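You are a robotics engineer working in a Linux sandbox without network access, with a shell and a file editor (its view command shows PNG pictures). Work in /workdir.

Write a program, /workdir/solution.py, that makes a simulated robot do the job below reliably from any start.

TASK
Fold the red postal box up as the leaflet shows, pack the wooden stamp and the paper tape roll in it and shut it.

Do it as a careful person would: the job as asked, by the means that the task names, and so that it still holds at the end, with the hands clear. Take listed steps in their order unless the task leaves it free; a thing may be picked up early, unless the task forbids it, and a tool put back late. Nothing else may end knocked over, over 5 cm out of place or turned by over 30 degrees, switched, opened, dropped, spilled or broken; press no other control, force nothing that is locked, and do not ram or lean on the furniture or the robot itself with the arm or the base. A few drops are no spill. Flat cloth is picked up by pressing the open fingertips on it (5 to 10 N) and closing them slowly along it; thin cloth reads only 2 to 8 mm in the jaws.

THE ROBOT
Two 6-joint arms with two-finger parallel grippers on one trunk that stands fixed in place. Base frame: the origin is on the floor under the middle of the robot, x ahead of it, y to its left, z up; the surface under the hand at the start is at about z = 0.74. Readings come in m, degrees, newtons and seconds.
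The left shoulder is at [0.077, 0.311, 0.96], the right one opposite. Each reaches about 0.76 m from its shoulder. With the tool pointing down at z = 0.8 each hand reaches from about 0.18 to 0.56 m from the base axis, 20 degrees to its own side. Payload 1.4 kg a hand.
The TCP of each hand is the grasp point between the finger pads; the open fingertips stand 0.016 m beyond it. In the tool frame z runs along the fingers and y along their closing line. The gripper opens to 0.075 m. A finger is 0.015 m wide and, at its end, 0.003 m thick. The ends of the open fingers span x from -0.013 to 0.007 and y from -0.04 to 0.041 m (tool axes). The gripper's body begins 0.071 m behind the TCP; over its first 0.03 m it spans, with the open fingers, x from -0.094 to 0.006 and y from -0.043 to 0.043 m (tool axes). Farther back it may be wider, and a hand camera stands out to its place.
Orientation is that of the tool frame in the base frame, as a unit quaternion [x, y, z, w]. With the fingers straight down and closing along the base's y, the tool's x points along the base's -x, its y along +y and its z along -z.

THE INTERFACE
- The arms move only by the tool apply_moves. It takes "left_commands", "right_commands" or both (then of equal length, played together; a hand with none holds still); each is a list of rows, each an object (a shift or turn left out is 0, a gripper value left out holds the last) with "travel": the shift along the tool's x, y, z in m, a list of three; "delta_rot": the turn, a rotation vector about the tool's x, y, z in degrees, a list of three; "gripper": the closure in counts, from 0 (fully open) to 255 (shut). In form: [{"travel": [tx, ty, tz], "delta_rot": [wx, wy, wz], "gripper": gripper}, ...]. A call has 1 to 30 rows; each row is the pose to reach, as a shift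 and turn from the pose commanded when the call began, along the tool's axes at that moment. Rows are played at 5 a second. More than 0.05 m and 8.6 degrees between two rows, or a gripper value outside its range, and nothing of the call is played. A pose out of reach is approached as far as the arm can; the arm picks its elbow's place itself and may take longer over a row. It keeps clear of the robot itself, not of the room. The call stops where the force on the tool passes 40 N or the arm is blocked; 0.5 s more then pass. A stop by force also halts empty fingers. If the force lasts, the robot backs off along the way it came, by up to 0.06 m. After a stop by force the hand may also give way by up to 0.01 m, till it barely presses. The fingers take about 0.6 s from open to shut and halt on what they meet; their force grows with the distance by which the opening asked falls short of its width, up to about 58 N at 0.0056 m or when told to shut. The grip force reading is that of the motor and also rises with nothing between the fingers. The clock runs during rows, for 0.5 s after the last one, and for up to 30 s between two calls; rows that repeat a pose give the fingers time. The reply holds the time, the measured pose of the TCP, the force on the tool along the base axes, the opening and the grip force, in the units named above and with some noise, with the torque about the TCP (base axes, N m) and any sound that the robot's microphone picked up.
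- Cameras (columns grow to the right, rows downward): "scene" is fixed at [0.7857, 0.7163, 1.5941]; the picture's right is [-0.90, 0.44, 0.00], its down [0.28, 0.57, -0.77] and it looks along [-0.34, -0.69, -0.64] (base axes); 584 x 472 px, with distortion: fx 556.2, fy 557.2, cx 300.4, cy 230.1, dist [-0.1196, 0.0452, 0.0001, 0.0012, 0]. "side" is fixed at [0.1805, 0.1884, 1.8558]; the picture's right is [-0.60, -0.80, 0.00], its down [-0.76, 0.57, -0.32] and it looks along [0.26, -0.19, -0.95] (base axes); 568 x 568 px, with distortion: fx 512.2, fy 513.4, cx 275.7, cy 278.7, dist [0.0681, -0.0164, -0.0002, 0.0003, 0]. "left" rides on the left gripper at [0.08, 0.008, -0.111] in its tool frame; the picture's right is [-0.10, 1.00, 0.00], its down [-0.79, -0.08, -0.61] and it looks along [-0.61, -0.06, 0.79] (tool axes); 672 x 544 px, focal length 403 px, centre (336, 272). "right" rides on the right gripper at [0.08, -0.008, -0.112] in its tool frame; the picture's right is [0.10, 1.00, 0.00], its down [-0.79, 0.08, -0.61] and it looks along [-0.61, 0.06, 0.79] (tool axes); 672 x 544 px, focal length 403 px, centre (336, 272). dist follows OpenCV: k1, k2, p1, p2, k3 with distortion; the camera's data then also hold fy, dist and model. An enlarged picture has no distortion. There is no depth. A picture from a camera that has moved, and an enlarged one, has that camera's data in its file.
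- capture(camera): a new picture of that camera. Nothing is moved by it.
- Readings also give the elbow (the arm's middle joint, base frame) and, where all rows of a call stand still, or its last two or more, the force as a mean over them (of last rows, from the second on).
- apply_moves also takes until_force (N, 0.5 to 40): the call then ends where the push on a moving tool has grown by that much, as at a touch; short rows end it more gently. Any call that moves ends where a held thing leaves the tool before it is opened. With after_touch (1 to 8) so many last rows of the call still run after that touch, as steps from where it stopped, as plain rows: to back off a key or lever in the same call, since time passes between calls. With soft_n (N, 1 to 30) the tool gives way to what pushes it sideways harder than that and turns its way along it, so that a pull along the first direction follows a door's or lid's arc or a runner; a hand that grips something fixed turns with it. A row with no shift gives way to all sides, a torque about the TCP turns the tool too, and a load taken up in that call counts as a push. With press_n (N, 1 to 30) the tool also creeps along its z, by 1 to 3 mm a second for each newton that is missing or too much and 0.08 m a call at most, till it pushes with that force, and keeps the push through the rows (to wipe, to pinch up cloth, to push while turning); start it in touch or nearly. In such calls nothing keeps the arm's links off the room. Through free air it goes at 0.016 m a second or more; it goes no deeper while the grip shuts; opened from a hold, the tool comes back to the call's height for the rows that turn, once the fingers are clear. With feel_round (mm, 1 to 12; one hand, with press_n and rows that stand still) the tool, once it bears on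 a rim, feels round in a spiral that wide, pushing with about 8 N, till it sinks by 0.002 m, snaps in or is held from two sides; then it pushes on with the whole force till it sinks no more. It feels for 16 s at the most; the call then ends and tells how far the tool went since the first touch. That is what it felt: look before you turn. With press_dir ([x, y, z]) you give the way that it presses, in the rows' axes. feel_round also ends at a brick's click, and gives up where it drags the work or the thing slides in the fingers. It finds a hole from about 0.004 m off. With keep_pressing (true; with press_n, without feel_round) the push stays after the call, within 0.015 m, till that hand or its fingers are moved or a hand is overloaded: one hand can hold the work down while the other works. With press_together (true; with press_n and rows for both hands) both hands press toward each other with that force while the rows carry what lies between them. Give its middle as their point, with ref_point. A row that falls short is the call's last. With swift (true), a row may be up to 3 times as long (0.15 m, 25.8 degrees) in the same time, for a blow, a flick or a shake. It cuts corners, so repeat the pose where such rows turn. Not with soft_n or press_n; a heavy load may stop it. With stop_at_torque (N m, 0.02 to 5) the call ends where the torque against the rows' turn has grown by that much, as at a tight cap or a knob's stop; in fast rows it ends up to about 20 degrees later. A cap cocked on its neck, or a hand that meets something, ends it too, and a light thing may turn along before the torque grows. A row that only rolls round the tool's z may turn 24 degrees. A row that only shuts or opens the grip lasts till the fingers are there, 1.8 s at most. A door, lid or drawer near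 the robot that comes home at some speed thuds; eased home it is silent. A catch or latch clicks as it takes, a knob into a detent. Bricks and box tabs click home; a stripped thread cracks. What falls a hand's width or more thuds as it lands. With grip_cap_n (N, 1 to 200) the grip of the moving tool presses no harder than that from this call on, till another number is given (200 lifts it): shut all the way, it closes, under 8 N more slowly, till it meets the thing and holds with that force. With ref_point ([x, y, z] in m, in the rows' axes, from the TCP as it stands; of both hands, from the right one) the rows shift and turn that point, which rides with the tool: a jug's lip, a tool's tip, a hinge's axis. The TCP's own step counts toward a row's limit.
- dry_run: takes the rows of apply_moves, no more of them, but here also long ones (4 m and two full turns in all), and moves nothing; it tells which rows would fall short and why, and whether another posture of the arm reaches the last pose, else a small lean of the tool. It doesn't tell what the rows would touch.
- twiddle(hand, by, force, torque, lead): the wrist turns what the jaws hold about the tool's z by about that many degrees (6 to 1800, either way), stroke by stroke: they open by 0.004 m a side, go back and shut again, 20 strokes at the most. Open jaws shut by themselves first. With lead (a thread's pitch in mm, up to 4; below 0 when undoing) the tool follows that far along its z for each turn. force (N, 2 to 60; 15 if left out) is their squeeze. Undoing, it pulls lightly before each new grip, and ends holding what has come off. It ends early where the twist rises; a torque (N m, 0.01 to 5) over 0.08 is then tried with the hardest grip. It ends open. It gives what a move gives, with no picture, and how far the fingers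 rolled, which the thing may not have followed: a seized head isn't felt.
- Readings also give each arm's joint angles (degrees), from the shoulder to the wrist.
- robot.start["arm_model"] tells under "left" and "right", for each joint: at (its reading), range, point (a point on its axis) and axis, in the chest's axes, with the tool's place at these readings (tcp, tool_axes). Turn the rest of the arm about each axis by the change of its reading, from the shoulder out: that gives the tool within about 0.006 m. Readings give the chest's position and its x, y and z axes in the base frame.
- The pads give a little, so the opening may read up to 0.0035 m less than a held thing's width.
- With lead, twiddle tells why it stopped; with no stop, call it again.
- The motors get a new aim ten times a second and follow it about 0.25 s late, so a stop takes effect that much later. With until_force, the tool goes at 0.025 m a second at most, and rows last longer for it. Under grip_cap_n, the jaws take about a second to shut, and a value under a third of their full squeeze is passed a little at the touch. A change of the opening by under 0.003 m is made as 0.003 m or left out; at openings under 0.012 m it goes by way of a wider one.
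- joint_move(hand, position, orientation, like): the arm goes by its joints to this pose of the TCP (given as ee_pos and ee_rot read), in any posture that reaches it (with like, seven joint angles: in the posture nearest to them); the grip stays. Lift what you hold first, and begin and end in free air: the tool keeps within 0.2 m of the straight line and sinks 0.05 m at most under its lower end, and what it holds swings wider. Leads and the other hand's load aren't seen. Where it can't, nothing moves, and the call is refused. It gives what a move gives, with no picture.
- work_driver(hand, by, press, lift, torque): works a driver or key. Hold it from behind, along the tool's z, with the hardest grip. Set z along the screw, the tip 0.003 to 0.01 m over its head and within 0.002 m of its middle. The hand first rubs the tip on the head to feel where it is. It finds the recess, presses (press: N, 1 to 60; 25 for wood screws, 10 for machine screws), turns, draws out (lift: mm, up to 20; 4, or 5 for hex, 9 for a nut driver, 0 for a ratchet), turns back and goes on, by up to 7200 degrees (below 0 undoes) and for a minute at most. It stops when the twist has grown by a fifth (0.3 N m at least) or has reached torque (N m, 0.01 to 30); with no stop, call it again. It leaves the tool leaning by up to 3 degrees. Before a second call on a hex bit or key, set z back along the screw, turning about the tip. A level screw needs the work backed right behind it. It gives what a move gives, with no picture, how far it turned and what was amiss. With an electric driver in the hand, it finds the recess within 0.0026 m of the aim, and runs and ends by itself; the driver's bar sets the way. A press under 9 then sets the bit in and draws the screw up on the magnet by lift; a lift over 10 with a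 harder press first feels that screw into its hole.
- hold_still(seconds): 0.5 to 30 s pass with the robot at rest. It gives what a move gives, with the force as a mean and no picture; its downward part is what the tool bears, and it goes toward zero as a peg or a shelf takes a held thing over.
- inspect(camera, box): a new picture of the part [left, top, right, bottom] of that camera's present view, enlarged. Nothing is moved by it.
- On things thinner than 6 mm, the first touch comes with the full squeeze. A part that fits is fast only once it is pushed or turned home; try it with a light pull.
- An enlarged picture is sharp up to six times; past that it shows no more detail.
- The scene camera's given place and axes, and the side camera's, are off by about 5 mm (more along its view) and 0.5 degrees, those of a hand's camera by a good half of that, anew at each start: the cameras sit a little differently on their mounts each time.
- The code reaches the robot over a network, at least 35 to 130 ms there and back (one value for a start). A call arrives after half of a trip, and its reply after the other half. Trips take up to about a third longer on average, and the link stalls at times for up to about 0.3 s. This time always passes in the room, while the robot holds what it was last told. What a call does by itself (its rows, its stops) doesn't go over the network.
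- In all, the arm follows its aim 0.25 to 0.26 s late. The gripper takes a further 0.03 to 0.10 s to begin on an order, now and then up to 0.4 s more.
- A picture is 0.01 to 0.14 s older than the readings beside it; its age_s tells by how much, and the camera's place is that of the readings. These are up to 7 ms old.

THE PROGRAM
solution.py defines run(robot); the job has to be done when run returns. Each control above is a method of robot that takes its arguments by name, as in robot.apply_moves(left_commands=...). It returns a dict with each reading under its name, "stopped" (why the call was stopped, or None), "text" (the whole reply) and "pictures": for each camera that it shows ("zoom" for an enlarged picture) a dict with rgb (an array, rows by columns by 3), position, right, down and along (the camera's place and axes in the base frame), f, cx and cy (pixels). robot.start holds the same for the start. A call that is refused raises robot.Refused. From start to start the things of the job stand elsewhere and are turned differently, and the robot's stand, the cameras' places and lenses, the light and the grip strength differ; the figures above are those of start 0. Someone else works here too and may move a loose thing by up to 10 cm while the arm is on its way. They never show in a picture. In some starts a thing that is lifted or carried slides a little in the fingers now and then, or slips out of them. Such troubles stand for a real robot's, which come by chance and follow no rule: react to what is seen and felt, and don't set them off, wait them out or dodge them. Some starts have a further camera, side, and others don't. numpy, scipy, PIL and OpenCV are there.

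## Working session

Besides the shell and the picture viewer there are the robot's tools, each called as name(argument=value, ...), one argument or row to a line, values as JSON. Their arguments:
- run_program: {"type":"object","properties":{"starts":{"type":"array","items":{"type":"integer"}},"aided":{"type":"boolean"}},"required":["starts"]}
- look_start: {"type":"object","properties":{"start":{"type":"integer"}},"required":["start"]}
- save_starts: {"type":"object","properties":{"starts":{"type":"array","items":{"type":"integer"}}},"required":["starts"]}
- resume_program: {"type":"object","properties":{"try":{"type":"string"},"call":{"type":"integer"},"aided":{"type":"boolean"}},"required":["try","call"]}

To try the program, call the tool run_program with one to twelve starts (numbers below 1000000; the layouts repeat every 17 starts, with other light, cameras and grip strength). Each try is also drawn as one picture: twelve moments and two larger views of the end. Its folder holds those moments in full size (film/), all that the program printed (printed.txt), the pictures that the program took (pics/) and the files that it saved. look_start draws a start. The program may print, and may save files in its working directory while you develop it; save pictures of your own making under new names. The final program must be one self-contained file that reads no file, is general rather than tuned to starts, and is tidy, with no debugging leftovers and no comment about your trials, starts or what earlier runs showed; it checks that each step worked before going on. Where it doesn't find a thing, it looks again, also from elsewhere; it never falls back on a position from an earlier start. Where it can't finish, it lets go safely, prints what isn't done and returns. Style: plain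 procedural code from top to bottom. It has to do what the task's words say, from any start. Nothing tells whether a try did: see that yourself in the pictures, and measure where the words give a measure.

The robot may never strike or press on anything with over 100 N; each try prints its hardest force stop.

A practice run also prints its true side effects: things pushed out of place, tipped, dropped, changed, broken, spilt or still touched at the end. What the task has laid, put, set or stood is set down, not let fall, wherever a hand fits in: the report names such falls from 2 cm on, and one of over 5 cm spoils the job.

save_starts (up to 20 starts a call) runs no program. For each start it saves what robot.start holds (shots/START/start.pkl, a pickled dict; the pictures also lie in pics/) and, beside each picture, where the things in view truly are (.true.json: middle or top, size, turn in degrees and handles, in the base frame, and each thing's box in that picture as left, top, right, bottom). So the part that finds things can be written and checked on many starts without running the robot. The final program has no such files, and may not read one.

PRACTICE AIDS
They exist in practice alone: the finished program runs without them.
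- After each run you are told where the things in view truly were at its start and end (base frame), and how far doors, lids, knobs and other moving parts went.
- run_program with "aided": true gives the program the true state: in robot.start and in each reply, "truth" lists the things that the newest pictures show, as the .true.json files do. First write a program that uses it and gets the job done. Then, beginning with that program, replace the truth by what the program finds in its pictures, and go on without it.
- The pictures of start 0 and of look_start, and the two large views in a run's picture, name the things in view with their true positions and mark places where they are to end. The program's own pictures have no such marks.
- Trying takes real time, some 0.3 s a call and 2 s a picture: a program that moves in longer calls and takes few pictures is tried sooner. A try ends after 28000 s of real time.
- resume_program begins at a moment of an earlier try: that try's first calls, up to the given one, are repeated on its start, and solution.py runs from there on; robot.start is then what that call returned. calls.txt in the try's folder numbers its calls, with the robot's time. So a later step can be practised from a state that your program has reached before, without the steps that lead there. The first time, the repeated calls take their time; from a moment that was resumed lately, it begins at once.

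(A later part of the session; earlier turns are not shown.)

```bash
cd /workdir; cat dev/rig.py; cat dev/ctl.py
```

```text
import pickle, copy, os, glob, re
import numpy; numpy.set_printoptions(suppress=True)
import numpy as np
from kin import *

S = {}
LOG = []
_f = []

def log(*a):
    if not _f: _f.append(open('log.txt', 'a'))
    s = ' '.join(np.array2string(x, precision=4, suppress_small=True, max_line_width=200) if isinstance(x, np.ndarray) else (f'{x:.4g}' if isinstance(x, float) else str(x)) for x in a)
    _f[0].write(f"[{S.get('n',0)}] " + s + '\n'); _f[0].flush()

def short(n): return ''.join(w[0] for w in n.replace('red postal box', '').split()) or 'box'

def truth(r=None):
    r = r or S['r']
    return {t['name'].replace('red postal box ', ''): t for t in r.get('truth', [])}

def tline(r=None):
    th = truth(r)
    out = []
    for n, t in th.items():
        if 'now' in t:
            if abs(t['now'] - S.setdefault('told', {}).get(n, 0)) > 1.5:
                S['told'][n] = t['now']; out.append(f"{n.replace('left ','L').replace('right ','R').replace(' ','')}={t['now']:.0f}")
        elif n == 'red postal box':
            b = f"box={t['centre'][0]:.3f},{t['centre'][1]:.3f},{t['yaw']+90:.0f},t{t['tilt']}"
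            if S.get('toldbox') != b: out.insert(0, b)
            S['toldbox'] = b
    return ' '.join(out)

def begin(robot, resume=None):
    S['robot'] = robot
    if resume:
        k = re.search(r'start(\d+)', os.getcwd()).group(1)
        for d in sorted(glob.glob(f'/workdir/runs/*_start{k}'))[::-1]:
            if int(d.split('/')[-1][:3]) not in resume or os.path.samefile(d, '.'): continue
            ns = [l.split()[0] for l in open(d + '/calls.txt') if abs(float(l.split()[1]) - robot.start['clock']) < 0.06 and os.path.exists(f'{d}/st/{l.split()[0]}.pkl')]
            if ns: break
        st = pickle.load(open(f'{d}/st/{ns[-1]}.pkl', 'rb'))
        S.update(st['S']); ARM.update(st['ARM'])
        S['r'] = robot.start
        if 'left_ee_pos' not in robot.start: S['r'] = dict(st['S']['r'], truth=robot.start.get('truth', []))
        os.makedirs('st', exist_ok=True)
        return
    r = robot.start
    load_arms(r)
    S.update(r=r, n=0, heard='', holding=False, adrift=False, cmd={h: read_pose(r, h) for h in HANDS}, grip={h: 0 for h in HANDS}, start={k: v for k, v in r.items()})
    os.makedirs('st', exist_ok=True)
    snap()

def snap():
    d = {k: v for k, v in S.items() if k not in ('robot', 'start')}
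    d['r'] = {k: v for k, v in S['r'].items() if k != 'pictures'}
    pickle.dump(dict(S=d, ARM=ARM), open(f"st/{S['n']}.pkl", 'wb'))

def call(name, **kw):
    snap()
    S['n'] += 1
    r = getattr(S['robot'], name)(**kw)
    if 'left_ee_pos' in r: S['r'] = r
    else: S['r'] = dict(S['r'], truth=r.get('truth', []))
    for t in r.get('truth', []):
        if 'now' in t: S.setdefault('now', {})[t['name'].replace('red postal box ', '')] = t['now']
    if r.get('stopped'): log('STOPPED', r['stopped'][:90])
    for k in r:
        if not (k.startswith(('left_', 'right_', 'chest')) or 'joints allow' in k or 'times;' in k or k.startswith(('stops so far', 'stopped')) or k in ('text', 'clock', 'truth', 'pictures', 'taken')): log('KEY', k[:40], str(r[k])[:110])
    return r

def picture(cam, box=None):
    r = call('inspect', camera=cam, box=[int(b) for b in box]) if box is not None else call('capture', camera=cam)
    return r['pictures']['zoom' if box is not None else cam]

def meas(h): return read_pose(S['r'], h)

def play(paths, grips={}, **kw):
    """Command the hands through these poses (hand -> list, all of one length), with these closures (hand -> list)."""
    todo = [({**S["cmd"], **{h: p[i] for h, p in paths.items()}}, {h: int(g[i]) for h, g in grips.items()})
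            for i in range(len(next(iter(paths.values()))))]
    movers, hitches = list(paths), 0
    while todo:
        rows, last = [], S["cmd"]
        for poses, closure in todo:
            n = max(steps_between(last[h], poses[h], 0.048, 8.4) for h in HANDS)
            rows += [({h: blend(last[h], poses[h], (j + 1) / n) for h in HANDS}, closure) for j in range(n)]
            last = poses
        args = {h + "_commands": [] for h in movers}
        for poses, closure in rows[:30]:
            for h in movers:
                D = inv(S["cmd"][h]) @ poses[h]
                row = dict(travel=D[:3, 3].tolist(), delta_rot=np.degrees(rotvec(D[:3, :3])).tolist())
                args[h + "_commands"].append(dict(row, gripper=closure[h]) if h in closure else row)
        r = call("apply_moves", **args, **kw)
        short = " ".join(str(v) for k, v in r.items() if "out of reach" in k)
        row = re.search(r"row (\d+)", r["stopped"] or short)
        done = int(row.group(1)) if row else len(rows[:30])
        S["cmd"] = {h: meas(h) for h in HANDS} if r["stopped"] else dict(rows[done - 1][0])
        S["grip"].update(rows[done - 1][1])
        S["heard"] += str(r.get("heard", ""))
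        todo = rows[done:]
        if r["stopped"] or short:
            S["adrift"] = True
            hitches += 1
        if r["stopped"]:
            if S["holding"] or not ("left the tool" in r["stopped"] or "force" in r["stopped"] and hitches < 2):
                raise Failed(r["stopped"])
            movers, todo = HANDS, rows[done - 1:]
        if hitches > 4 or max(map(float, re.findall(r"short by ([\d.]+) m", short)), default=0) > 0.008:
            raise Failed("a hand fell short of its aim")


def steps_between(A, B, step, ang):
    return int(max(1, np.ceil(np.linalg.norm(B[:3, 3] - A[:3, 3]) / step - 1e-6), np.ceil(np.degrees(np.linalg.norm(rotvec(B[:3, :3] @ A[:3, :3].T))) / ang - 1e-6)))

class Failed(Exception):
    """A step did not go as it should."""

Abort = Failed

def ang(n):
    return S.get('now', {}).get(n, float('nan'))

def need(c, what=''):
    if not c:
        log('ABORT', what); raise Abort(what)
from rig import *
from model import *
from scipy.optimize import least_squares

TABLE = 0.74
TIP = np.array([0.0, 0.0, 0.016])
SIGN = {"left": 1, "right": -1}
MASSES = ((1.5, 1), (1.0, 2), (0.45, 3), (0.4, 4), (0.6, 5))
CAL_SIGMA = np.r_[[0.04] * 6, [0.004] * 3, [0.012] * 3, 0, 0.002, 0.004, 0.012, 0.012, 0, [0.005] * 3]


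def gravity(h, q):
    F, p, a = forward(h, q)
    centres = [(p[1] + p[2]) / 2, (p[2] + p[3]) / 2, p[4], p[5], p[5] + 0.05 * F[:3, 2]]
    tau = np.zeros(6)
    for (m, last), c in zip(MASSES, centres):
        d = c - p[:last + 1]
        tau[:last + 1] += 9.81 * m * (d[:, 0] * a[:last + 1, 1] - d[:, 1] * a[:last + 1, 0])
    return tau


def twist(x, about=np.zeros(3)):
    R = rot(x[3:6])
    return pose(about - R @ about + x[:3], R)


def true_pose(h, q, cal=None, tau=None):
    cal = S["cal"][h] if cal is None else cal
    tau = gravity(h, q) if tau is None else tau
    return twist(cal[6:12], ARM[h]["point"][0]) @ forward(h, q + cal[:6] + cal[12:18] * tau)[0]


def joints(h):
    return inverse(h, meas(h), read_joints(S["r"], h), 3)[0]


def hand(h, push=None):
    """Best guess of where the tool truly is, while it pushes with this force (box frame)."""
    q = joints(h)
    tau = gravity(h, q)
    if push is not None:
        tau = tau + yield_to(h, q, S["box"][:3, :3] @ push) * STIFFNESS
    return S["fix"][h] @ true_pose(h, q, tau=tau)


def solve(h, T, q):
    """Joint readings at which the tool truly has pose T, and the miss."""
    cal = S["cal"][h]
    N = inv(twist(cal[6:12], ARM[h]["point"][0])) @ inv(S["fix"][h]) @ T
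    for _ in range(2):
        shift = cal[:6] + cal[12:18] * gravity(h, q)
        q, miss = inverse(h, N, q + shift, 40, shift)
        q = q - shift
    return q, miss


def mount(h, cal=None):
    cal = S["cal"][h] if cal is None else cal
    return twist(np.r_[0, 0, 0, cal[18:21]], TIP) @ S["mount"][h]


def camera(h):
    return hand(h) @ mount(h)


def fingertips(rgb):
    v = cv2.GaussianBlur(rgb[..., 0].astype(np.float32), (0, 0), 0.5)
    out = []
    for x0, x1 in ((190, 290), (400, 490)):
        sub = v[170:290, x0:x1]
        lo, hi = np.percentile(sub[-25:], 8), np.percentile(sub[:20], 50)
        n, lab, st, _ = cv2.connectedComponentsWithStats((sub < lo + 0.35 * (hi - lo)).astype(np.uint8))
        if n < 2 or hi - lo < 45:
            return None
        k = 1 + np.argmax(st[1:, 4])
        top = st[k, 1]
        cx = int(round(np.nonzero(lab[:top + 6] == k)[1].mean()))
        if not (5 <= top < 100 and 10 <= cx < x1 - x0 - 11):
            return None
        patch = sub[top - 4:top + 8, cx - 10:cx + 11]
        bg, fg = np.median(patch[:2]), np.percentile(patch, 5)
        cover = np.clip((bg - patch) / (bg - fg + 1e-6), 0, 1)
        cover[cover < 0.15] = 0
        y = np.interp(15, np.cumsum(cover.sum(1)), np.arange(12) + 0.5)
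        w = cover * np.clip(y + 2 - np.arange(12), 0, 1)[:, None]
        out.append([x0 + cx - 10 + w.sum(0) @ np.arange(21) / (w.sum() + 1e-9), 170 + top - 4 + y])
    return np.array(out)


def mount_from_tips(pic, given, tips):
    marks = np.array([[0.0047, -0.0398, 0.0155], [0.0047, 0.0398, 0.0155]])
    sigma = np.repeat([0.004, 0.005], 3)
    def res(x):
        return np.r_[(project(pic, apply(inv(twist(x * sigma, given[:3, 3]) @ given), marks)) - tips).ravel() / 0.3, x]
    return twist(least_squares(res, np.zeros(6)).x * sigma, given[:3, 3]) @ given


STIFFNESS = np.array([80.0, 80.0, 80.0, 10.0, 11.0, 10.0])


def yield_to(h, q, force, at=TIP):
    """By how much the soft joints give way when the point `at` of the tool pushes with this force."""
    F, points, axes = forward(h, q)
    return np.cross(axes, apply(F, at) - points) @ force / STIFFNESS


def drive(paths, grips=None, lead=1.0, push={}, at={}, **kw):
    """Play joint paths (hand -> list of joint readings), leading each joint by its friction."""
    rows = {}
    for h, qs in paths.items():
        last, way = S["aim"][h] if h in push else joints(h), S["way"][h]
        lo, hi = ARM[h]["range"].T
        out = []
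        force = np.asarray(push.get(h, np.zeros(3)), float) @ S["box"][:3, :3].T
        for i, q in enumerate(qs):
            f = force[min(i, len(force) - 1)] if force.ndim == 2 else force
            d = q - last
            moved = np.abs(d) > 0.0012
            way = np.where(moved, np.sign(d), way)
            last = np.where(moved, q, last)
            out.append(forward(h, np.clip(q + lead * way * S["friction"][h] + yield_to(h, q, f, at.get(h, TIP)), lo + 0.01, hi - 0.01))[0])
        S["way"][h], S["aim"][h] = way, qs[-1]
        rows[h] = out
    n = max(len(p) for p in rows.values())
    def filled(items):
        return list(items) + [items[-1]] * (n - len(items))
    play({h: filled(p) for h, p in rows.items()}, {h: filled(np.atleast_1d(g)) for h, g in (grips or {}).items()}, **kw)


def goal(h):
    return S["fix"][h] @ true_pose(h, S["aim"][h])


def move(left=None, right=None, grips=None, step=0.02, ang=6, hold=0, **kw):
    """Straight lines through true poses."""
    tg = {h: (list(t) if isinstance(t, (list, tuple)) else [t]) for h, t in (("left", left), ("right", right)) if t is not None}
    if not tg:
        return
    prev = {h: goal(h) for h in tg}
    paths = {h: [] for h in tg}
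    q = {h: S["aim"][h] for h in tg}
    worst = 0
    for k in range(max(len(t) for t in tg.values())):
        nxt = {h: t[min(k, len(t) - 1)] for h, t in tg.items()}
        n = max(steps_between(prev[h], nxt[h], step, ang) for h in tg)
        for h in tg:
            for i in range(n):
                q[h], miss = solve(h, blend(prev[h], nxt[h], (i + 1) / n), q[h])
                worst = max(worst, miss)
                paths[h].append(q[h])
        prev = nxt
    if worst > 0.001: log("MISS", worst, {h: np.degrees(v).round() for h, v in q.items()})
    need(worst < 0.006, "a pose is out of reach")
    return drive({h: p + [p[-1]] * hold for h, p in paths.items()}, grips, **kw)


SEED = np.radians([20, 40, 90, 30, 90, 0])


def swing(grips=None, hold=0, lead=1.0, **tg):
    """Joint-space move to true poses or joint readings."""
    ends = {}
    for h, T in tg.items():
        q, miss = (T, 0) if np.ndim(T) == 1 else solve(h, T, SEED)
        if miss > 0.001: log("MISS", h, miss, np.degrees(q).round())
        need(miss < 0.006, "a pose is out of reach")
        ends[h] = S["aim"][h], q
    n = max(max(steps_between(forward(h, a)[0], forward(h, b)[0], 0.035, 7), int(np.abs(b - a).max() / 0.12) + 1) for h, (a, b) in ends.items())
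    return drive({h: [a + (b - a) * (i + 1) / n for i in range(n)] + [b] * hold for h, (a, b) in ends.items()}, grips, lead)


def aloof(h, T):
    """A pose above and outside T, from which the hand can swing freely."""
    for back in (0, 0.015, 0.03, 0.05):
        A = pose([-back, SIGN[h] * 0.05, np.clip(0.9 - tip_of(T)[2], 0, 0.05)]) @ T
        q, miss = solve(h, A, SEED)
        if q[2] > 0.45 and miss < 1e-4:
            break
    return A


def reach_in(grips, **targets):
    swing(**{h: aloof(h, T) for h, T in targets.items()}, grips=grips)
    move(**targets, step=0.035)


def stand_off(poses):
    """Go to these poses from wherever the hands are."""
    low = {h: aloof(h, goal(h)) for h in poses if abs(goal(h)[1, 3]) < 0.17 or goal(h)[2, 3] < 0.87}
    if low:
        move(**low, step=0.035)
    swing(**poses, grips={h: 0 for h in poses}, hold=2)
    if S["adrift"]:
        resync()


def tool(tip, z, x):
    R = frame(z, x)
    return pose(np.asarray(tip, float) - R @ TIP, R)


def tip_of(T):
    return apply(T, TIP)


def in_box(T):
    return S["box"] @ T


def setup():
    r = S["r"]
    S.update(views=[], places=[], cal={h: np.zeros(21) for h in HANDS}, fix={h: np.eye(4) for h in HANDS}, way={h: np.zeros(6) for h in HANDS},
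             aim={h: joints(h) for h in HANDS}, friction={h: np.radians([0.2, 0.85, 0.5, 0.5, 0.6, 0.5]) for h in HANDS},
             fixed={c: {k: v for k, v in p.items() if k != "rgb"} for c, p in r["pictures"].items() if c not in HANDS},
             box=pose([0, 0, TABLE]), angles={n: 0.0 for n in NAMES[1:]}, things={}, trim={h: np.eye(4) for h in HANDS},
             mount={h: inv(meas(h)) @ camera_pose(r["pictures"][h]) for h in HANDS})


def park_pose(h):
    return tool([0.27, 0.40 * SIGN[h], 0.93], [0, 0, -1], [-1, 0, 0])


def look_pose(h):
    s = SIGN[h]
    return tool([0.335, s * 0.19, 0.985], lean(24, [12, -s * 21]), [-0.1, s, 0])


def grip(h, closure, cap):
    play({h: [S["cmd"][h]]}, {h: [closure]}, grip_cap_n=cap)
    call("hold_still", seconds=0.8)


HULL = np.array([(x, y, z) for y in (-1, 1) for x, y, z in ((0, 42 * y, 16), (6, 64 * y, -53), (-94, 64 * y, -53), (-94, 43 * y, -86), (108, 20 * y, -104), (108, 20 * y, -135), (-44, 29 * y, -166))]) / 1000


def off_bench(h, q):
    """Room between the hand and the robot's own bench."""
    pts = apply(forward(h, q)[0], HULL)
    return np.maximum(pts[:, 0] - 0.16, pts[:, 2] - 0.85).min()


def survey_poses(h):
    """Postures from which the hand's camera sees the blank, as unlike each other as the work will ask for."""
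    s = SIGN[h]
    out = []
    for (u, v), lean, side, roll, dist in (((0.03, 0.0), 10, 0, 0, 0.15), ((-0.04, 0.03), 10, 0, 70, 0.11), ((-0.03, 0.05), 40, 0, 60, 0.12), ((0.06, 0.02), 40, 0, 0, 0.12),
                                           ((0.10, 0.03), 25, 20, -60, 0.12), ((0.0, 0.03), 40, -25, -60, 0.12), ((-0.08, 0.03), 5, 15, -60, 0.11), ((0.0, 0.07), 15, -25, 0, 0.10)):
        spot = apply(S["box"], [u, s * v, 0])
        out_dir = unit((spot - ARM[h]["point"][0]) * [1, 1, 0])
        across = np.cross([0, 0, 1], out_dir)
        for more in (0, 10, 20, 30):
            R = turn(out_dir, s * side) @ turn(across, -(lean + more)) @ frame([0, 0, -1], -out_dir) @ turn([0, 0, 1], s * roll)
            T = pose(spot - R @ unit([-0.25, 0, 1]) * dist - R @ [0.04, 0, 0], R)
            T[2, 3] = max(T[2, 3], TABLE + 0.085)
            q, miss = solve(h, T, SEED)
            lo, hi = ARM[h]["range"].T
            if miss < 1e-4 and np.all((q > lo + 0.1) & (q < hi - 0.1)) and q[2] > 0.4 and off_bench(h, q) > 0.03:
                out.append(q)
                break
    return out


def calibrate():
    """Fit both arms' errors, and the places where the blank has lain, to the blank as the hands' cameras saw it."""
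    views, places = S["views"], S["places"]
    def unpack(x):
        shifts = x[42:].reshape(-1, 3)
        return ({h: x[21 * i:21 * i + 21] * CAL_SIGMA for i, h in enumerate(HANDS)},
                [T @ twist(np.r_[d[:2] * 0.02, 0, 0, 0, d[2] * 0.05]) for T, d in zip(places, shifts)])
    taus = [gravity(h, q) for h, q, _, _ in views]
    def errors(x):
        cal, lain = unpack(x)
        out = []
        for (h, q, seen, k), tau in zip(views, taus):
            F = true_pose(h, q, cal[h], tau)
            G = lain[k] @ inv(seen) @ inv(mount(h, cal[h]))
            out.append(np.r_[(tip_of(F) - tip_of(G)) / 0.0007, rotvec(F[:3, :3] @ G[:3, :3].T) / 0.004])
        return np.array(out)
    fit = least_squares(lambda x: np.r_[errors(x).ravel(), x], np.zeros(42 + 3 * len(places)), loss="soft_l1", f_scale=2, max_nfev=25)
    S["cal"], lain = unpack(fit.x)
    S["box"] = lain[-1]
    return np.percentile(np.abs(errors(fit.x)), 90)


def survey(count):
    """Photograph the blank from so many postures of each arm and calibrate on that; tells whether it worked."""
    kept = len(S["views"]), dict(S["cal"]), S["box"]
    S["places"].append(S["box"])
    for h in HANDS:
        tips, before = [], len(S["views"])
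        for q in survey_poses(h)[:count]:
            swing(**{h: q}, hold=2, lead=0, grips={h: 0})
            pic = picture(h)
            seen, n, res = fit_flat(pic, aim_at_flat(pic, inv(camera(h)) @ S["box"]))
            if n > 150 and res < 0.45:
                S["views"].append((h, joints(h), seen, len(S["places"]) - 1))
            else: log('bad fit', h, n, res)
            tips += [t for t in [fingertips(pic["rgb"])] if t is not None]
        swing(**{h: park_pose(h)})
        if tips and not kept[0]:
            S["mount"][h] = mount_from_tips(pic, S["mount"][h], np.median(tips, 0))
        if len(S["views"]) - before <= count / 2:
            break
    else:
        misfit = calibrate()
        log("cal", misfit, len(S["views"]))
        if misfit < 3:
            return True
    S["views"], S["cal"], S["box"] = S["views"][:kept[0]], kept[1], kept[2]
    return False


def true_box():
    t = truth()["red postal box"]
    return S.get("gauge", np.eye(4)) @ pose([*t["centre"][:2], TABLE], turn([0, 0, 1], t["yaw"] + 90))


TRUE_NAME = {n: {"front": "front wall", "top": "wall top", "inner": "inner wall", "back": "back wall", "flap": "lid flap"}.get(n, n.replace("wing", "lid wing")) for n in NAMES[1:]}


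def true_angles():
    th = S.get("now", {})
    S.setdefault("true", {}).update({n: th[t] for n, t in TRUE_NAME.items() if t in th})
    return dict(S["true"])


def let_go():
    """Open the hands a little and draw them back the way their fingers point."""
    S["holding"] = False
    for h in HANDS:
        S["aim"][h] = joints(h)
    opening = {h: counts(min(75, 1000 * S["r"][h + "_opening"] + 14)) if S["r"][h + "_opening"] > 0.0012 else 255 for h in HANDS}
    drive({h: [S["aim"][h]] * 4 for h in HANDS}, opening, lead=0, grip_cap_n=200)
    move(**{h: [goal(h) @ pose([0, 0, -0.03]), pose([0, 0, 0.04]) @ goal(h) @ pose([0, 0, -0.06])] for h in HANDS if tip_of(goal(h))[2] < TABLE + 0.15})


def resync():
    """Tell both arms their poses outright, once a stop or a shortfall has left the commanded ones in doubt."""
    for h in HANDS:
        T, like = S["cmd"][h], np.insert(np.degrees(S["aim"][h]), 2, 0)
        call("joint_move", hand=h, position=T[:3, 3].tolist(), orientation=Rotation.from_matrix(T[:3, :3]).as_quat().tolist(), like=like.tolist())
        log("resync", h, (meas(h)[:3, 3] - T[:3, 3]) * 1000)
    S["adrift"] = False


def where(h):
    T = inv(S["box"]) @ hand(h)
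    G = inv(S["box"]) @ goal(h)
    return f"{h[0]} tip {(tip_of(T) * 1000).round(1)} lag {((tip_of(T) - tip_of(G)) * 1000).round(1)} F {(np.array(S['r'][h + '_contact_force']) @ S['box'][:3, :3]).round(1)} op {S['r'][h + '_opening']}"


def B(tip_mm, z, x):
    return in_box(tool(np.array(tip_mm, float) / 1000, z, x))


def shot(cam="scene", at=(0, 0, 20), w=0.17):
    pic = S["fixed"][cam]
    C = apply(inv(camera_pose(pic)) @ S["box"], np.array(at) / 1000)
    px = project(pic, C)
    r = min(w * pic["f"] / C[2], 200)
    W, H = (584, 472) if cam == "scene" else (568, 568)
    px = np.clip(px, [r + 1, r + 1], [W - r - 1, H - r - 1])
    return picture(cam, [px[0] - r, px[1] - r, px[0] + r, px[1] + r])


def settle(h, tol=0.001, tries=3):
    for _ in range(tries):
        if np.linalg.norm(tip_of(hand(h)) - tip_of(goal(h))) < tol:
            break
        drive({h: [S["aim"][h]] * 2})


def counts(opening_mm):
    return int(round(255 * (1 - opening_mm / 75)))


def pad(p, z, x, facing, opening):
    """Pose that puts the end of the pad which faces this way at p (mm, box frame)."""
    T = B(p, z, x)
    s = np.sign(T[:3, 1] @ S["box"][:3, :3] @ np.array(facing, float))
    T[:3, 3] += s * opening / 2000 * T[:3, 1]
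    return T


def lean(deg, toward):
    """Tool direction: down, with the fingertips leading toward this level direction."""
    a = np.radians(deg)
    return np.r_[np.sin(a) * unit(toward[:2]), -np.cos(a)]
```

```bash
cd /workdir; sed -n 1,330p dev/seq.py
```

```text
from track import *
import itertools

OTHER = {"left": "right", "right": "left"}
BACK = [-1, 0, 0]


def tag(name, **angles):
    S["tag"] = name
    if S.get("offline"): S["angles"].update({k.replace("_", " "): v for k, v in angles.items()})


def heading(deg):
    return np.array([np.cos(np.radians(deg)), np.sin(np.radians(deg)), 0])


def ramp(force, start=(0, 0, 0), n=4, wait=0):
    return [np.array(start, float) + (np.array(force, float) - start) * max(0, i + 1 - wait) / n for i in range(n + wait)]


def raised(T, mm):
    return pose([0, 0, mm / 1000]) @ T


def shifted(T, mm):
    """T, shifted along the box's axes."""
    return pose(S["box"][:3, :3] @ np.array(mm) / 1000) @ T


def unpress(h, up=70):
    T = goal(h)
    move(**{h: T}, hold=1, push={h: [0, 0, 0]})
    move(**{h: [raised(T, 10), backed(raised(T, 10), up)]})


def side(h):
    """Lift a side by its edge, get a finger under it and fold it well past upright."""
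    o, s = OTHER[h], SIGN[h]
    rest = S["angles"].get(h + " side", 0)
    inward, op = [0, -s, 0], 42
    tag(h + " side hold")
    H = B((0, -s * 20, 2), lean(27, [0, s]), BACK)
    def P(v, z, t):
        return pad((0, s * v, z), lean(t, inward), BACK, inward, op)
    def arc(a, out=0):
        t = np.interp(a, [60, 100, 140], [30, 25, 27])
        r, deep = np.interp(a, [60, 90], [46.8, 32]), np.interp(a, [15, 30, 60, 90], [8, 12, 12, 0])
        c, tt = np.radians(a), np.radians(t)
        return P(out + 81.6 + r * np.cos(c) + 1.4 * np.sin(c) - deep * np.sin(tt), 1.4 + r * np.sin(c) - 1.4 * np.cos(c) - deep * np.cos(tt), t)
    def force(a):
        c, along, across = np.radians(a), np.interp(a, [15, 30, 60], [4, 2.5, 0]), np.interp(a, [15, 30, 90, 135, 150], [2.5, 4.5, 5, 5, 14])
        return [0, -s * (along * np.cos(c) + across * np.sin(c)), across * np.cos(c) - along * np.sin(c)]
    first = max(15, rest - 4)
    start = P(137, 6, 7) if rest < 11 else arc(first, 15)
    reach_in({o: 255, h: counts(op)}, **{o: raised(H, 75), h: raised(start, 64)})
    move(**{o: raised(H, 8), h: start}, hold=1)
    if rest < 11:
        move(**{o: H, h: P(136, 0, 7)}, step=0.003, hold=5, push={o: ramp([0, 0, -22], wait=3), h: ramp([0, 0, -6], wait=3)})
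        tag(h + " side lift")
        move(**{o: H, h: P(128, 0, 7)}, step=0.002, hold=4,
             push={o: ramp([0, s * 7, -22], [0, 0, -22], wait=4), h: ramp([0, -s * 15, -6], [0, 0, -6], wait=4)})
        log(where(o), where(h))
        edge = [P(81.6 + 46.8 * np.cos(a), 46.8 * np.sin(a), 7) for a in np.radians([10, 20, 30, 40, 48, 54, 54, 54])]
        forces = [[0, -s * f, z] for f, z in ((15, 3), (15, 3), (14, 2), (12, 1), (9, 1), (7, 1), (5, 0), (3, 0), (0, 0))]
        move(**{h: edge + [P(135, 42, 12)]}, step=0.03, push={h: forces}, hold=1)
        log(tline(), where(h))
        move(**{o: H, h: [P(144, 16, 30), P(138, 5, 30)]}, step=0.015, push={o: [0, 0, -22]}, hold=1)
    else:
        pin(o, H, [0, 0, -22])
    move(**{o: H, h: arc(first)}, step=0.004, hold=2,
         push={o: ramp([0, s * 3, -22], [0, 0, -22], wait=3), h: ramp([0, -s * 4, 0.5], wait=3, n=3)})
    log(tline(), where(h))
    tag(h + " side fold")
    angles = np.linspace(first, 150, int((150 - first) / 5) + 1)
    move(**{h: [arc(a) for a in angles]}, push={h: [force(a) for a in angles]}, step=0.03, ang=8)
    log(tline(), where(h))
    call("hold_still", seconds=14)
    log(tline(), where(h))
    move(**{h: [arc(a) for a in range(140, 74, -13)] + [P(115, 75, 20)]}, step=0.03, ang=8)
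    tag(h + " side off", **{h + "_side": 88})
    unpress(o)


def on_panel(name, angles, tip, z, x):
    """Tool pose that rides on a panel; tip (mm), z and x are given as the panel lay in the flat blank."""
    return S["box"] @ panel_poses(angles)[name] @ tool(np.array([*tip, 1.4][:3]) / 1000, [*z, 0][:3], [*x, 0][:3])


def reaches(h, T, margin=4):
    q, miss = solve(h, T, SEED)
    lo, hi = ARM[h]["range"].T
    m = np.radians(margin)
    return miss < 1e-4 and np.all((q > lo + m) & (q < hi - m)) and q[2] > 0.3


def backed(T, mm):
    return T @ pose([0, 0, -mm / 1000])


def wall_pose(h, u=20, angle=80):
    s = SIGN[h]
    return on_panel(h + " side", {h + " side": angle}, (u, s * 103), (0, -s), (-1, 0))


def finger_skin():
    """Points on one finger (m, tool frame), its pad in the plane y = 0."""
    pts = []
    for d in np.arange(0, 70, 1.5):
        far, thick = np.interp(d, [0, 26, 44, 69], [-6, -30, -46, -94]), np.interp(d, [0, 26, 44, 69], [2.2, 6.5, 15, 27])
        pts += [(x, y, 16 - d) for x in np.linspace(far, 6.5, 8 + int(d / 3)) for y in (0, thick)]
    return np.array(pts) / 1000


SKIN = finger_skin()


def touching(name, angles, T, opening=0, fingers=(1, -1), face=-1):
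    """T, shifted along the panel's normal till the fingers just touch its outer (-1) or inner (1) face."""
    P = S["box"] @ panel_poses(angles)[name]
    pts = apply(inv(P) @ T, np.vstack([(SKIN + [0, opening / 2000, 0]) * [1, k, 1] for k in fingers]))
    depth = -face * (pts[inside(PANELS[name][3], pts[:, :2]), 2] - HALF)
    return pose(face * P[:3, 2] * (depth.max() + HALF)) @ T


def spot(name, angles, flat):
    """Place (mm, box frame) of a point given as it lay in the flat blank."""
    return apply(panel_poses(angles)[name], np.array([*flat, 1.4][:3]) / 1000) * 1000


def ear(h, end):
    o, s = OTHER[h], SIGN[h]
    e = -1 if end == "front" else 1
    name = f"{h} {end} ear"
    tag(name)
    H = B((54, -s * 25, 2), lean(27, [-10, s * 25]), -heading(s * 5))
    def at(a, clear=0):
        angles = {h + " side": 88, name: a}
        ahead = np.array([-e * np.sin(np.radians(a)), -s * np.cos(np.radians(a)), 0])
        p = spot(name, angles, (e * 108, s * np.interp(a, [20, 90], [93, 112])))
        T = touching(name, angles, B(p, lean(22, ahead), -heading(s * 52)))
        return pose(-S["box"][:3, :3] @ ahead * clear / 1000) @ T
    first = S["angles"].get(name, 0) - 12
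    reach_in({o: 255, h: 255}, **{o: raised(H, 75), h: raised(at(first, 14), 55)})
    move(**{o: raised(H, 8), h: at(first, 10)}, hold=1)
    pin(o, H, [0, 0, -18])
    move(**{h: [at(a) for a in np.arange(160, first, -7)[::-1]]}, hold=12)
    log(tline(), where(h))
    move(**{h: [at(a) for a in range(140, 79, -12)] + [at(80, 3), raised(at(80, 3), 40)]})
    tag(name + " off", **{name: 86})
    unpress(o)
    log(tline())


def pitched(T, angle, hinge, slide=0):
    """T carried along as the box is tipped about a line across it at u = hinge (mm), nose down for angle > 0."""
    o, R = np.array([hinge / 1000, 0, HALF]), turn([0, -1, 0], angle)
    return S["box"] @ pose(o - R @ o + [slide / 1000, 0, 0], R) @ inv(S["box"]) @ T


def side_grips(u, pitch, angle=88):
    p = np.radians(pitch)
    return {h: on_panel(h + " side", {h + " side": angle}, (u, SIGN[h] * 102), (np.sin(p), -SIGN[h] * np.cos(p)), (-1, 0)) for h in HANDS}


def take_sides(G):
    reach_in({h: counts(40) for h in HANDS}, **{h: raised(G[h], 55) for h in HANDS})
    move(**G, hold=2)
    move(**G, grips={h: 255 for h in HANDS}, hold=4)
    log(tline(), where("left"), where("right"))


def leave_sides():
    G = {h: goal(h) for h in HANDS}
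    move(**G, grips={h: counts(30) for h in HANDS}, hold=3)
    move(**{h: raised(G[h], 55) for h in HANDS})


def tip_front(top=68, slide=52, u=36, pitch=-5):
    tag("tip front")
    G = side_grips(u, pitch)
    take_sides(G)
    for a0, a1 in ((0, 30), (30, top)):
        angles = np.linspace(a0, a1, 7)[1:]
        move(**{h: [pitched(G[h], a, -69.2, slide * (a / top) ** 2) for a in angles] for h in HANDS}, push={h: [0, 0, -2.5] for h in HANDS}, hold=3)
        log(tline(), where("left"), where("right"))
    move(**{h: [pitched(G[h], a, -69.2, slide * (a / top) ** 2) for a in np.linspace(top, 0, 12)] for h in HANDS}, hold=2)
    tag("tip front off", front=31)
    leave_sides()
    log(tline())


def lag(h, push=None):
    return (tip_of(goal(h)) - tip_of(hand(h, push))) @ S["box"][:3, :3] * 1000


def follow(h, rows, chunk=3, gain=0.12, limit=3):
    """Push along rows of (pose, force, opening), a few at a time, harder where the tool trails; the path goes along if the held box creeps."""
    extra = np.zeros(3)
    for i in range(0, len(rows), chunk):
        poses, forces, openings = zip(*rows[i:i + chunk])
        move(**{h: [crept(OTHER[h]) @ T for T in poses]}, push={h: np.array(forces) + extra}, grips={h: [counts(op) for op in openings]}, step=0.05, ang=12)
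        extra = np.clip(extra + gain * lag(h), -limit, limit)
        log(tline(), where(h), extra.round(1), on_card(h))


def pin(o, T, force):
    """Press the box down with this hand, and note where its fingertip stands."""
    move(**{o: T}, step=0.003, hold=5, push={o: ramp(force, wait=3)})
    S["pinned"] = tip_of(hand(o))


def crept(o):
    """How far the box has crept since this hand pinned it."""
    return pose((tip_of(hand(o)) - S["pinned"]) * [1, 1, 0])


def on_card(h):
    if S.get("offline") or "red postal box" not in truth(): return ""
    T = hand(h); op = S["r"][h + "_opening"]
    pts = apply(inv(true_box() @ panel_poses(true_angles())["inner"]) @ T, [[0, k * op / 2, 0.016] for k in (1, -1)])
    p = pts[np.argmin(np.abs(pts[:, 2]))] * 1000
    return f"r={-p[0] - 123.8:.0f} n={p[2]:.1f}"


def skin(T, opening=0):
    """Points on both fingers of a tool at T, in the box's frame."""
    return apply(inv(S["box"]) @ T, np.vstack([(SKIN + [0, opening / 2000, 0]) * [1, k, 1] for k in (1, -1)]))


def bent_to(name, angles, T):
    """Angle to which fingers at T, on the panel's outer face, have folded it."""
    parent, origin, axis, outline = PANELS[name]
    pts = apply(inv(panel_poses(angles)[parent]), skin(T)) - origin
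    out = np.cross([0, 0, 1], axis)
    r = np.hypot(pts @ out, pts[:, 2])
    flat = origin + np.outer(r, out) + np.outer(pts @ axis, axis)
    on = inside(outline, flat[:, :2]) & (r > 0.006)
    return np.degrees(np.arctan2(pts[on, 2], pts[on] @ out) + HALF / r[on]).max() if on.any() else 0.0


def steer(h, name, at, tangent, a, top, force):
    """Push a panel round its crease, aiming only a little ahead of where the finger has got to."""
    extra, usual = np.zeros(3), force
    trail = []
    box, pinned = S["box"], tip_of(hand(OTHER[h]))
    for _ in range(22):
        aim = a + np.interp(top - a, [25, 45], [8, 16])
        push = force * tangent((a + aim) / 2)
        move(**{h: [at((a + aim) / 2), at(aim)]}, push={h: push + extra}, step=0.05, ang=12)
        S["box"] = pose((tip_of(hand(OTHER[h])) - pinned) * [1, 1, 0]) @ box
        last, a = a, aim if S.get("offline") else max(a - 10, bent_to(name, {}, hand(h, push)))
        behind, t = lag(h, push), tangent(a)
        force = np.clip(force + 0.2 * behind @ t, 1, usual + (1 if a > last + 7 else 5))
        extra = np.clip(extra + 0.15 * (behind - t * (behind @ t)), -3, 3)
        trail.append(f"{a:.0f}/{force:.1f}:" + f"{ang(name.replace(' ', ' lid ').replace('flap', 'lid flap')):.0f}")
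        if a > top:
            break
    log(*trail, where(h), tline(), S['box'][:2, 3] - box[:2, 3])
    return a, force


def roll_over(h):
    """Raise the front wall, roll the inner wall over the ears and down, and press its tabs into the slots."""
    o, s = OTHER[h], SIGN[h]
    front, top, inner = (S["angles"].get(n, 0) for n in ("front", "top", "inner"))
    tag("front up")
    H = B((42, -s * 36, 2), lean(20, [0, s]), -heading(s * 10))
    def tip(a, b, c):
        slope = a + b + c
        tilt = np.interp(slope, [30, 60, 90, 185, 215], [0, 15, 20, 14, 0])
        inward = np.radians(max(slope, 99 - tilt))
        edge = spot("inner", dict(front=a, top=b, inner=c), (-170, s * 42, 0))
        return edge + 14 * np.array([np.cos(inward), 0, -np.sin(inward)]) + [np.interp(slope, [130, 180], [-2.2, 0]), 0, 1.5], tilt
    def jaws(p, tilt, op):
        R = turn([0, -1, 0], tilt) @ frame(lean(14, [0, -s]), [0, s, 0])
        return pad(p, R[:, 2], R[:, 0], [-1, 0, 0], op)
    def at(a, b, c, op):
        return jaws(*tip(a, b, c), op)
    def across(slope):
        return np.array([np.sin(np.radians(slope)), 0, np.cos(np.radians(slope))])
    def span(b, c):
        return tip(90, b, c)[0][0] + 72
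    wide = 70 * (top > 35)
    start = shifted(at(front, top, inner, wide), -9 * across(max(90, front + top + inner)))
    reach_in({o: 255, h: counts(wide)}, **{o: raised(H, 75), h: raised(start, 55)})
    move(**{o: raised(H, 8), h: start}, hold=1)
    pin(o, H, [0, 0, -22])
    if wide:
        tag("front again")
        states = np.linspace([front, top + 3, inner + 3, wide], [90, 86, 60, span(86, 60)], 12)
        follow(h, [(at(*x), 4.5 * across(x[:3].sum() - 22), x[3]) for x in states])
        inner = 52
    else:
        follow(h, [(at(a, top + 4, inner + 3, 0), 3 * across(a + (top + inner) / 2), 0) for a in np.linspace(front, 90, 10)], chunk=5)
        tag("front over", front=90)
        inner = max(inner, 10)
        tops = np.linspace(top + 12, 86, 9)
        follow(h, [(at(90, b, inner, op), 5 * across(90 + b + inner) + [0.8, 0, 0], op) for b, op in zip(tops, np.linspace(12, 100, 9).clip(0, 72))])
        tag("front down", top=90)
        follow(h, [(at(90, 88, inner + 2, op), 6 * across(180 + inner) + [f, 0, 0], op)
                   for f, op in zip((1, 1, 2, 3, 4), np.linspace(66, span(88, inner) + 1, 5))], chunk=5)
    follow(h, [(at(90, 90, c, span(90, c)), [3.5, 0, -1 - 7.5 * np.cos(np.radians(c))], span(90, c)) for c in np.arange(76, inner + 4, -7)[::-1]])
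    tag("front bite", inner=90)
    for _ in range(3):
        move(**{h: crept(o) @ jaws((-41.5, s * 42, 11), 0, 29)}, step=0.004, grips={h: counts(29)}, push={h: [3, 0, -3]}, hold=4)
        log(tline(), where(h), on_card(h))
        E = crept(o) @ jaws((-61, s * 42, 11), 0, 9.5)
        move(**{h: E}, step=0.004, grips={h: 255}, push={h: [3.5, 0, 0]}, hold=7)
        log(tline(), where(h), on_card(h))
        if S["r"][h + "_opening"] < 0.0115:
            break
    if not 0.007 < S["r"][h + "_opening"] < 0.0115:
        move(**{h: [shifted(E, (-10, 0, 10)), shifted(E, (-10, 0, 80))]}, grips={h: 0})
        unpress(o)
        raise Failed("the inner wall is not in the jaws")
    tag("front click")
    move(**{h: E}, push={h: [1, 0, 0]}, grips={h: 255}, hold=3, grip_cap_n=10)
    T = crept(o) @ B((-64, -s * 62, 50), lean(27, [-8, s * 26]), -heading(-s * 10))
    unpress(o, 70)
    move(**{o: [shifted(T, (60, -s * 25, 30)), raised(T, 25), raised(T, 7)]}, hold=1)
    pin(o, T, [0, 0, -12])
    for f in (18, 23, 28):
        move(**{o: T}, push={o: [0, 0, -f]}, hold=5)
        log(f, tline(), S["heard"], where(o))
        if S["heard"].count("click") > 1:
            break
    move(**{h: goal(h)}, grips={h: counts(28)}, hold=4, grip_cap_n=200)
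    log(tline(), S["heard"])
    move(**{h: [raised(goal(h), 10), backed(raised(goal(h), 10), 70)]}, grips={h: counts(40)})
    unpress(o, 40)
```

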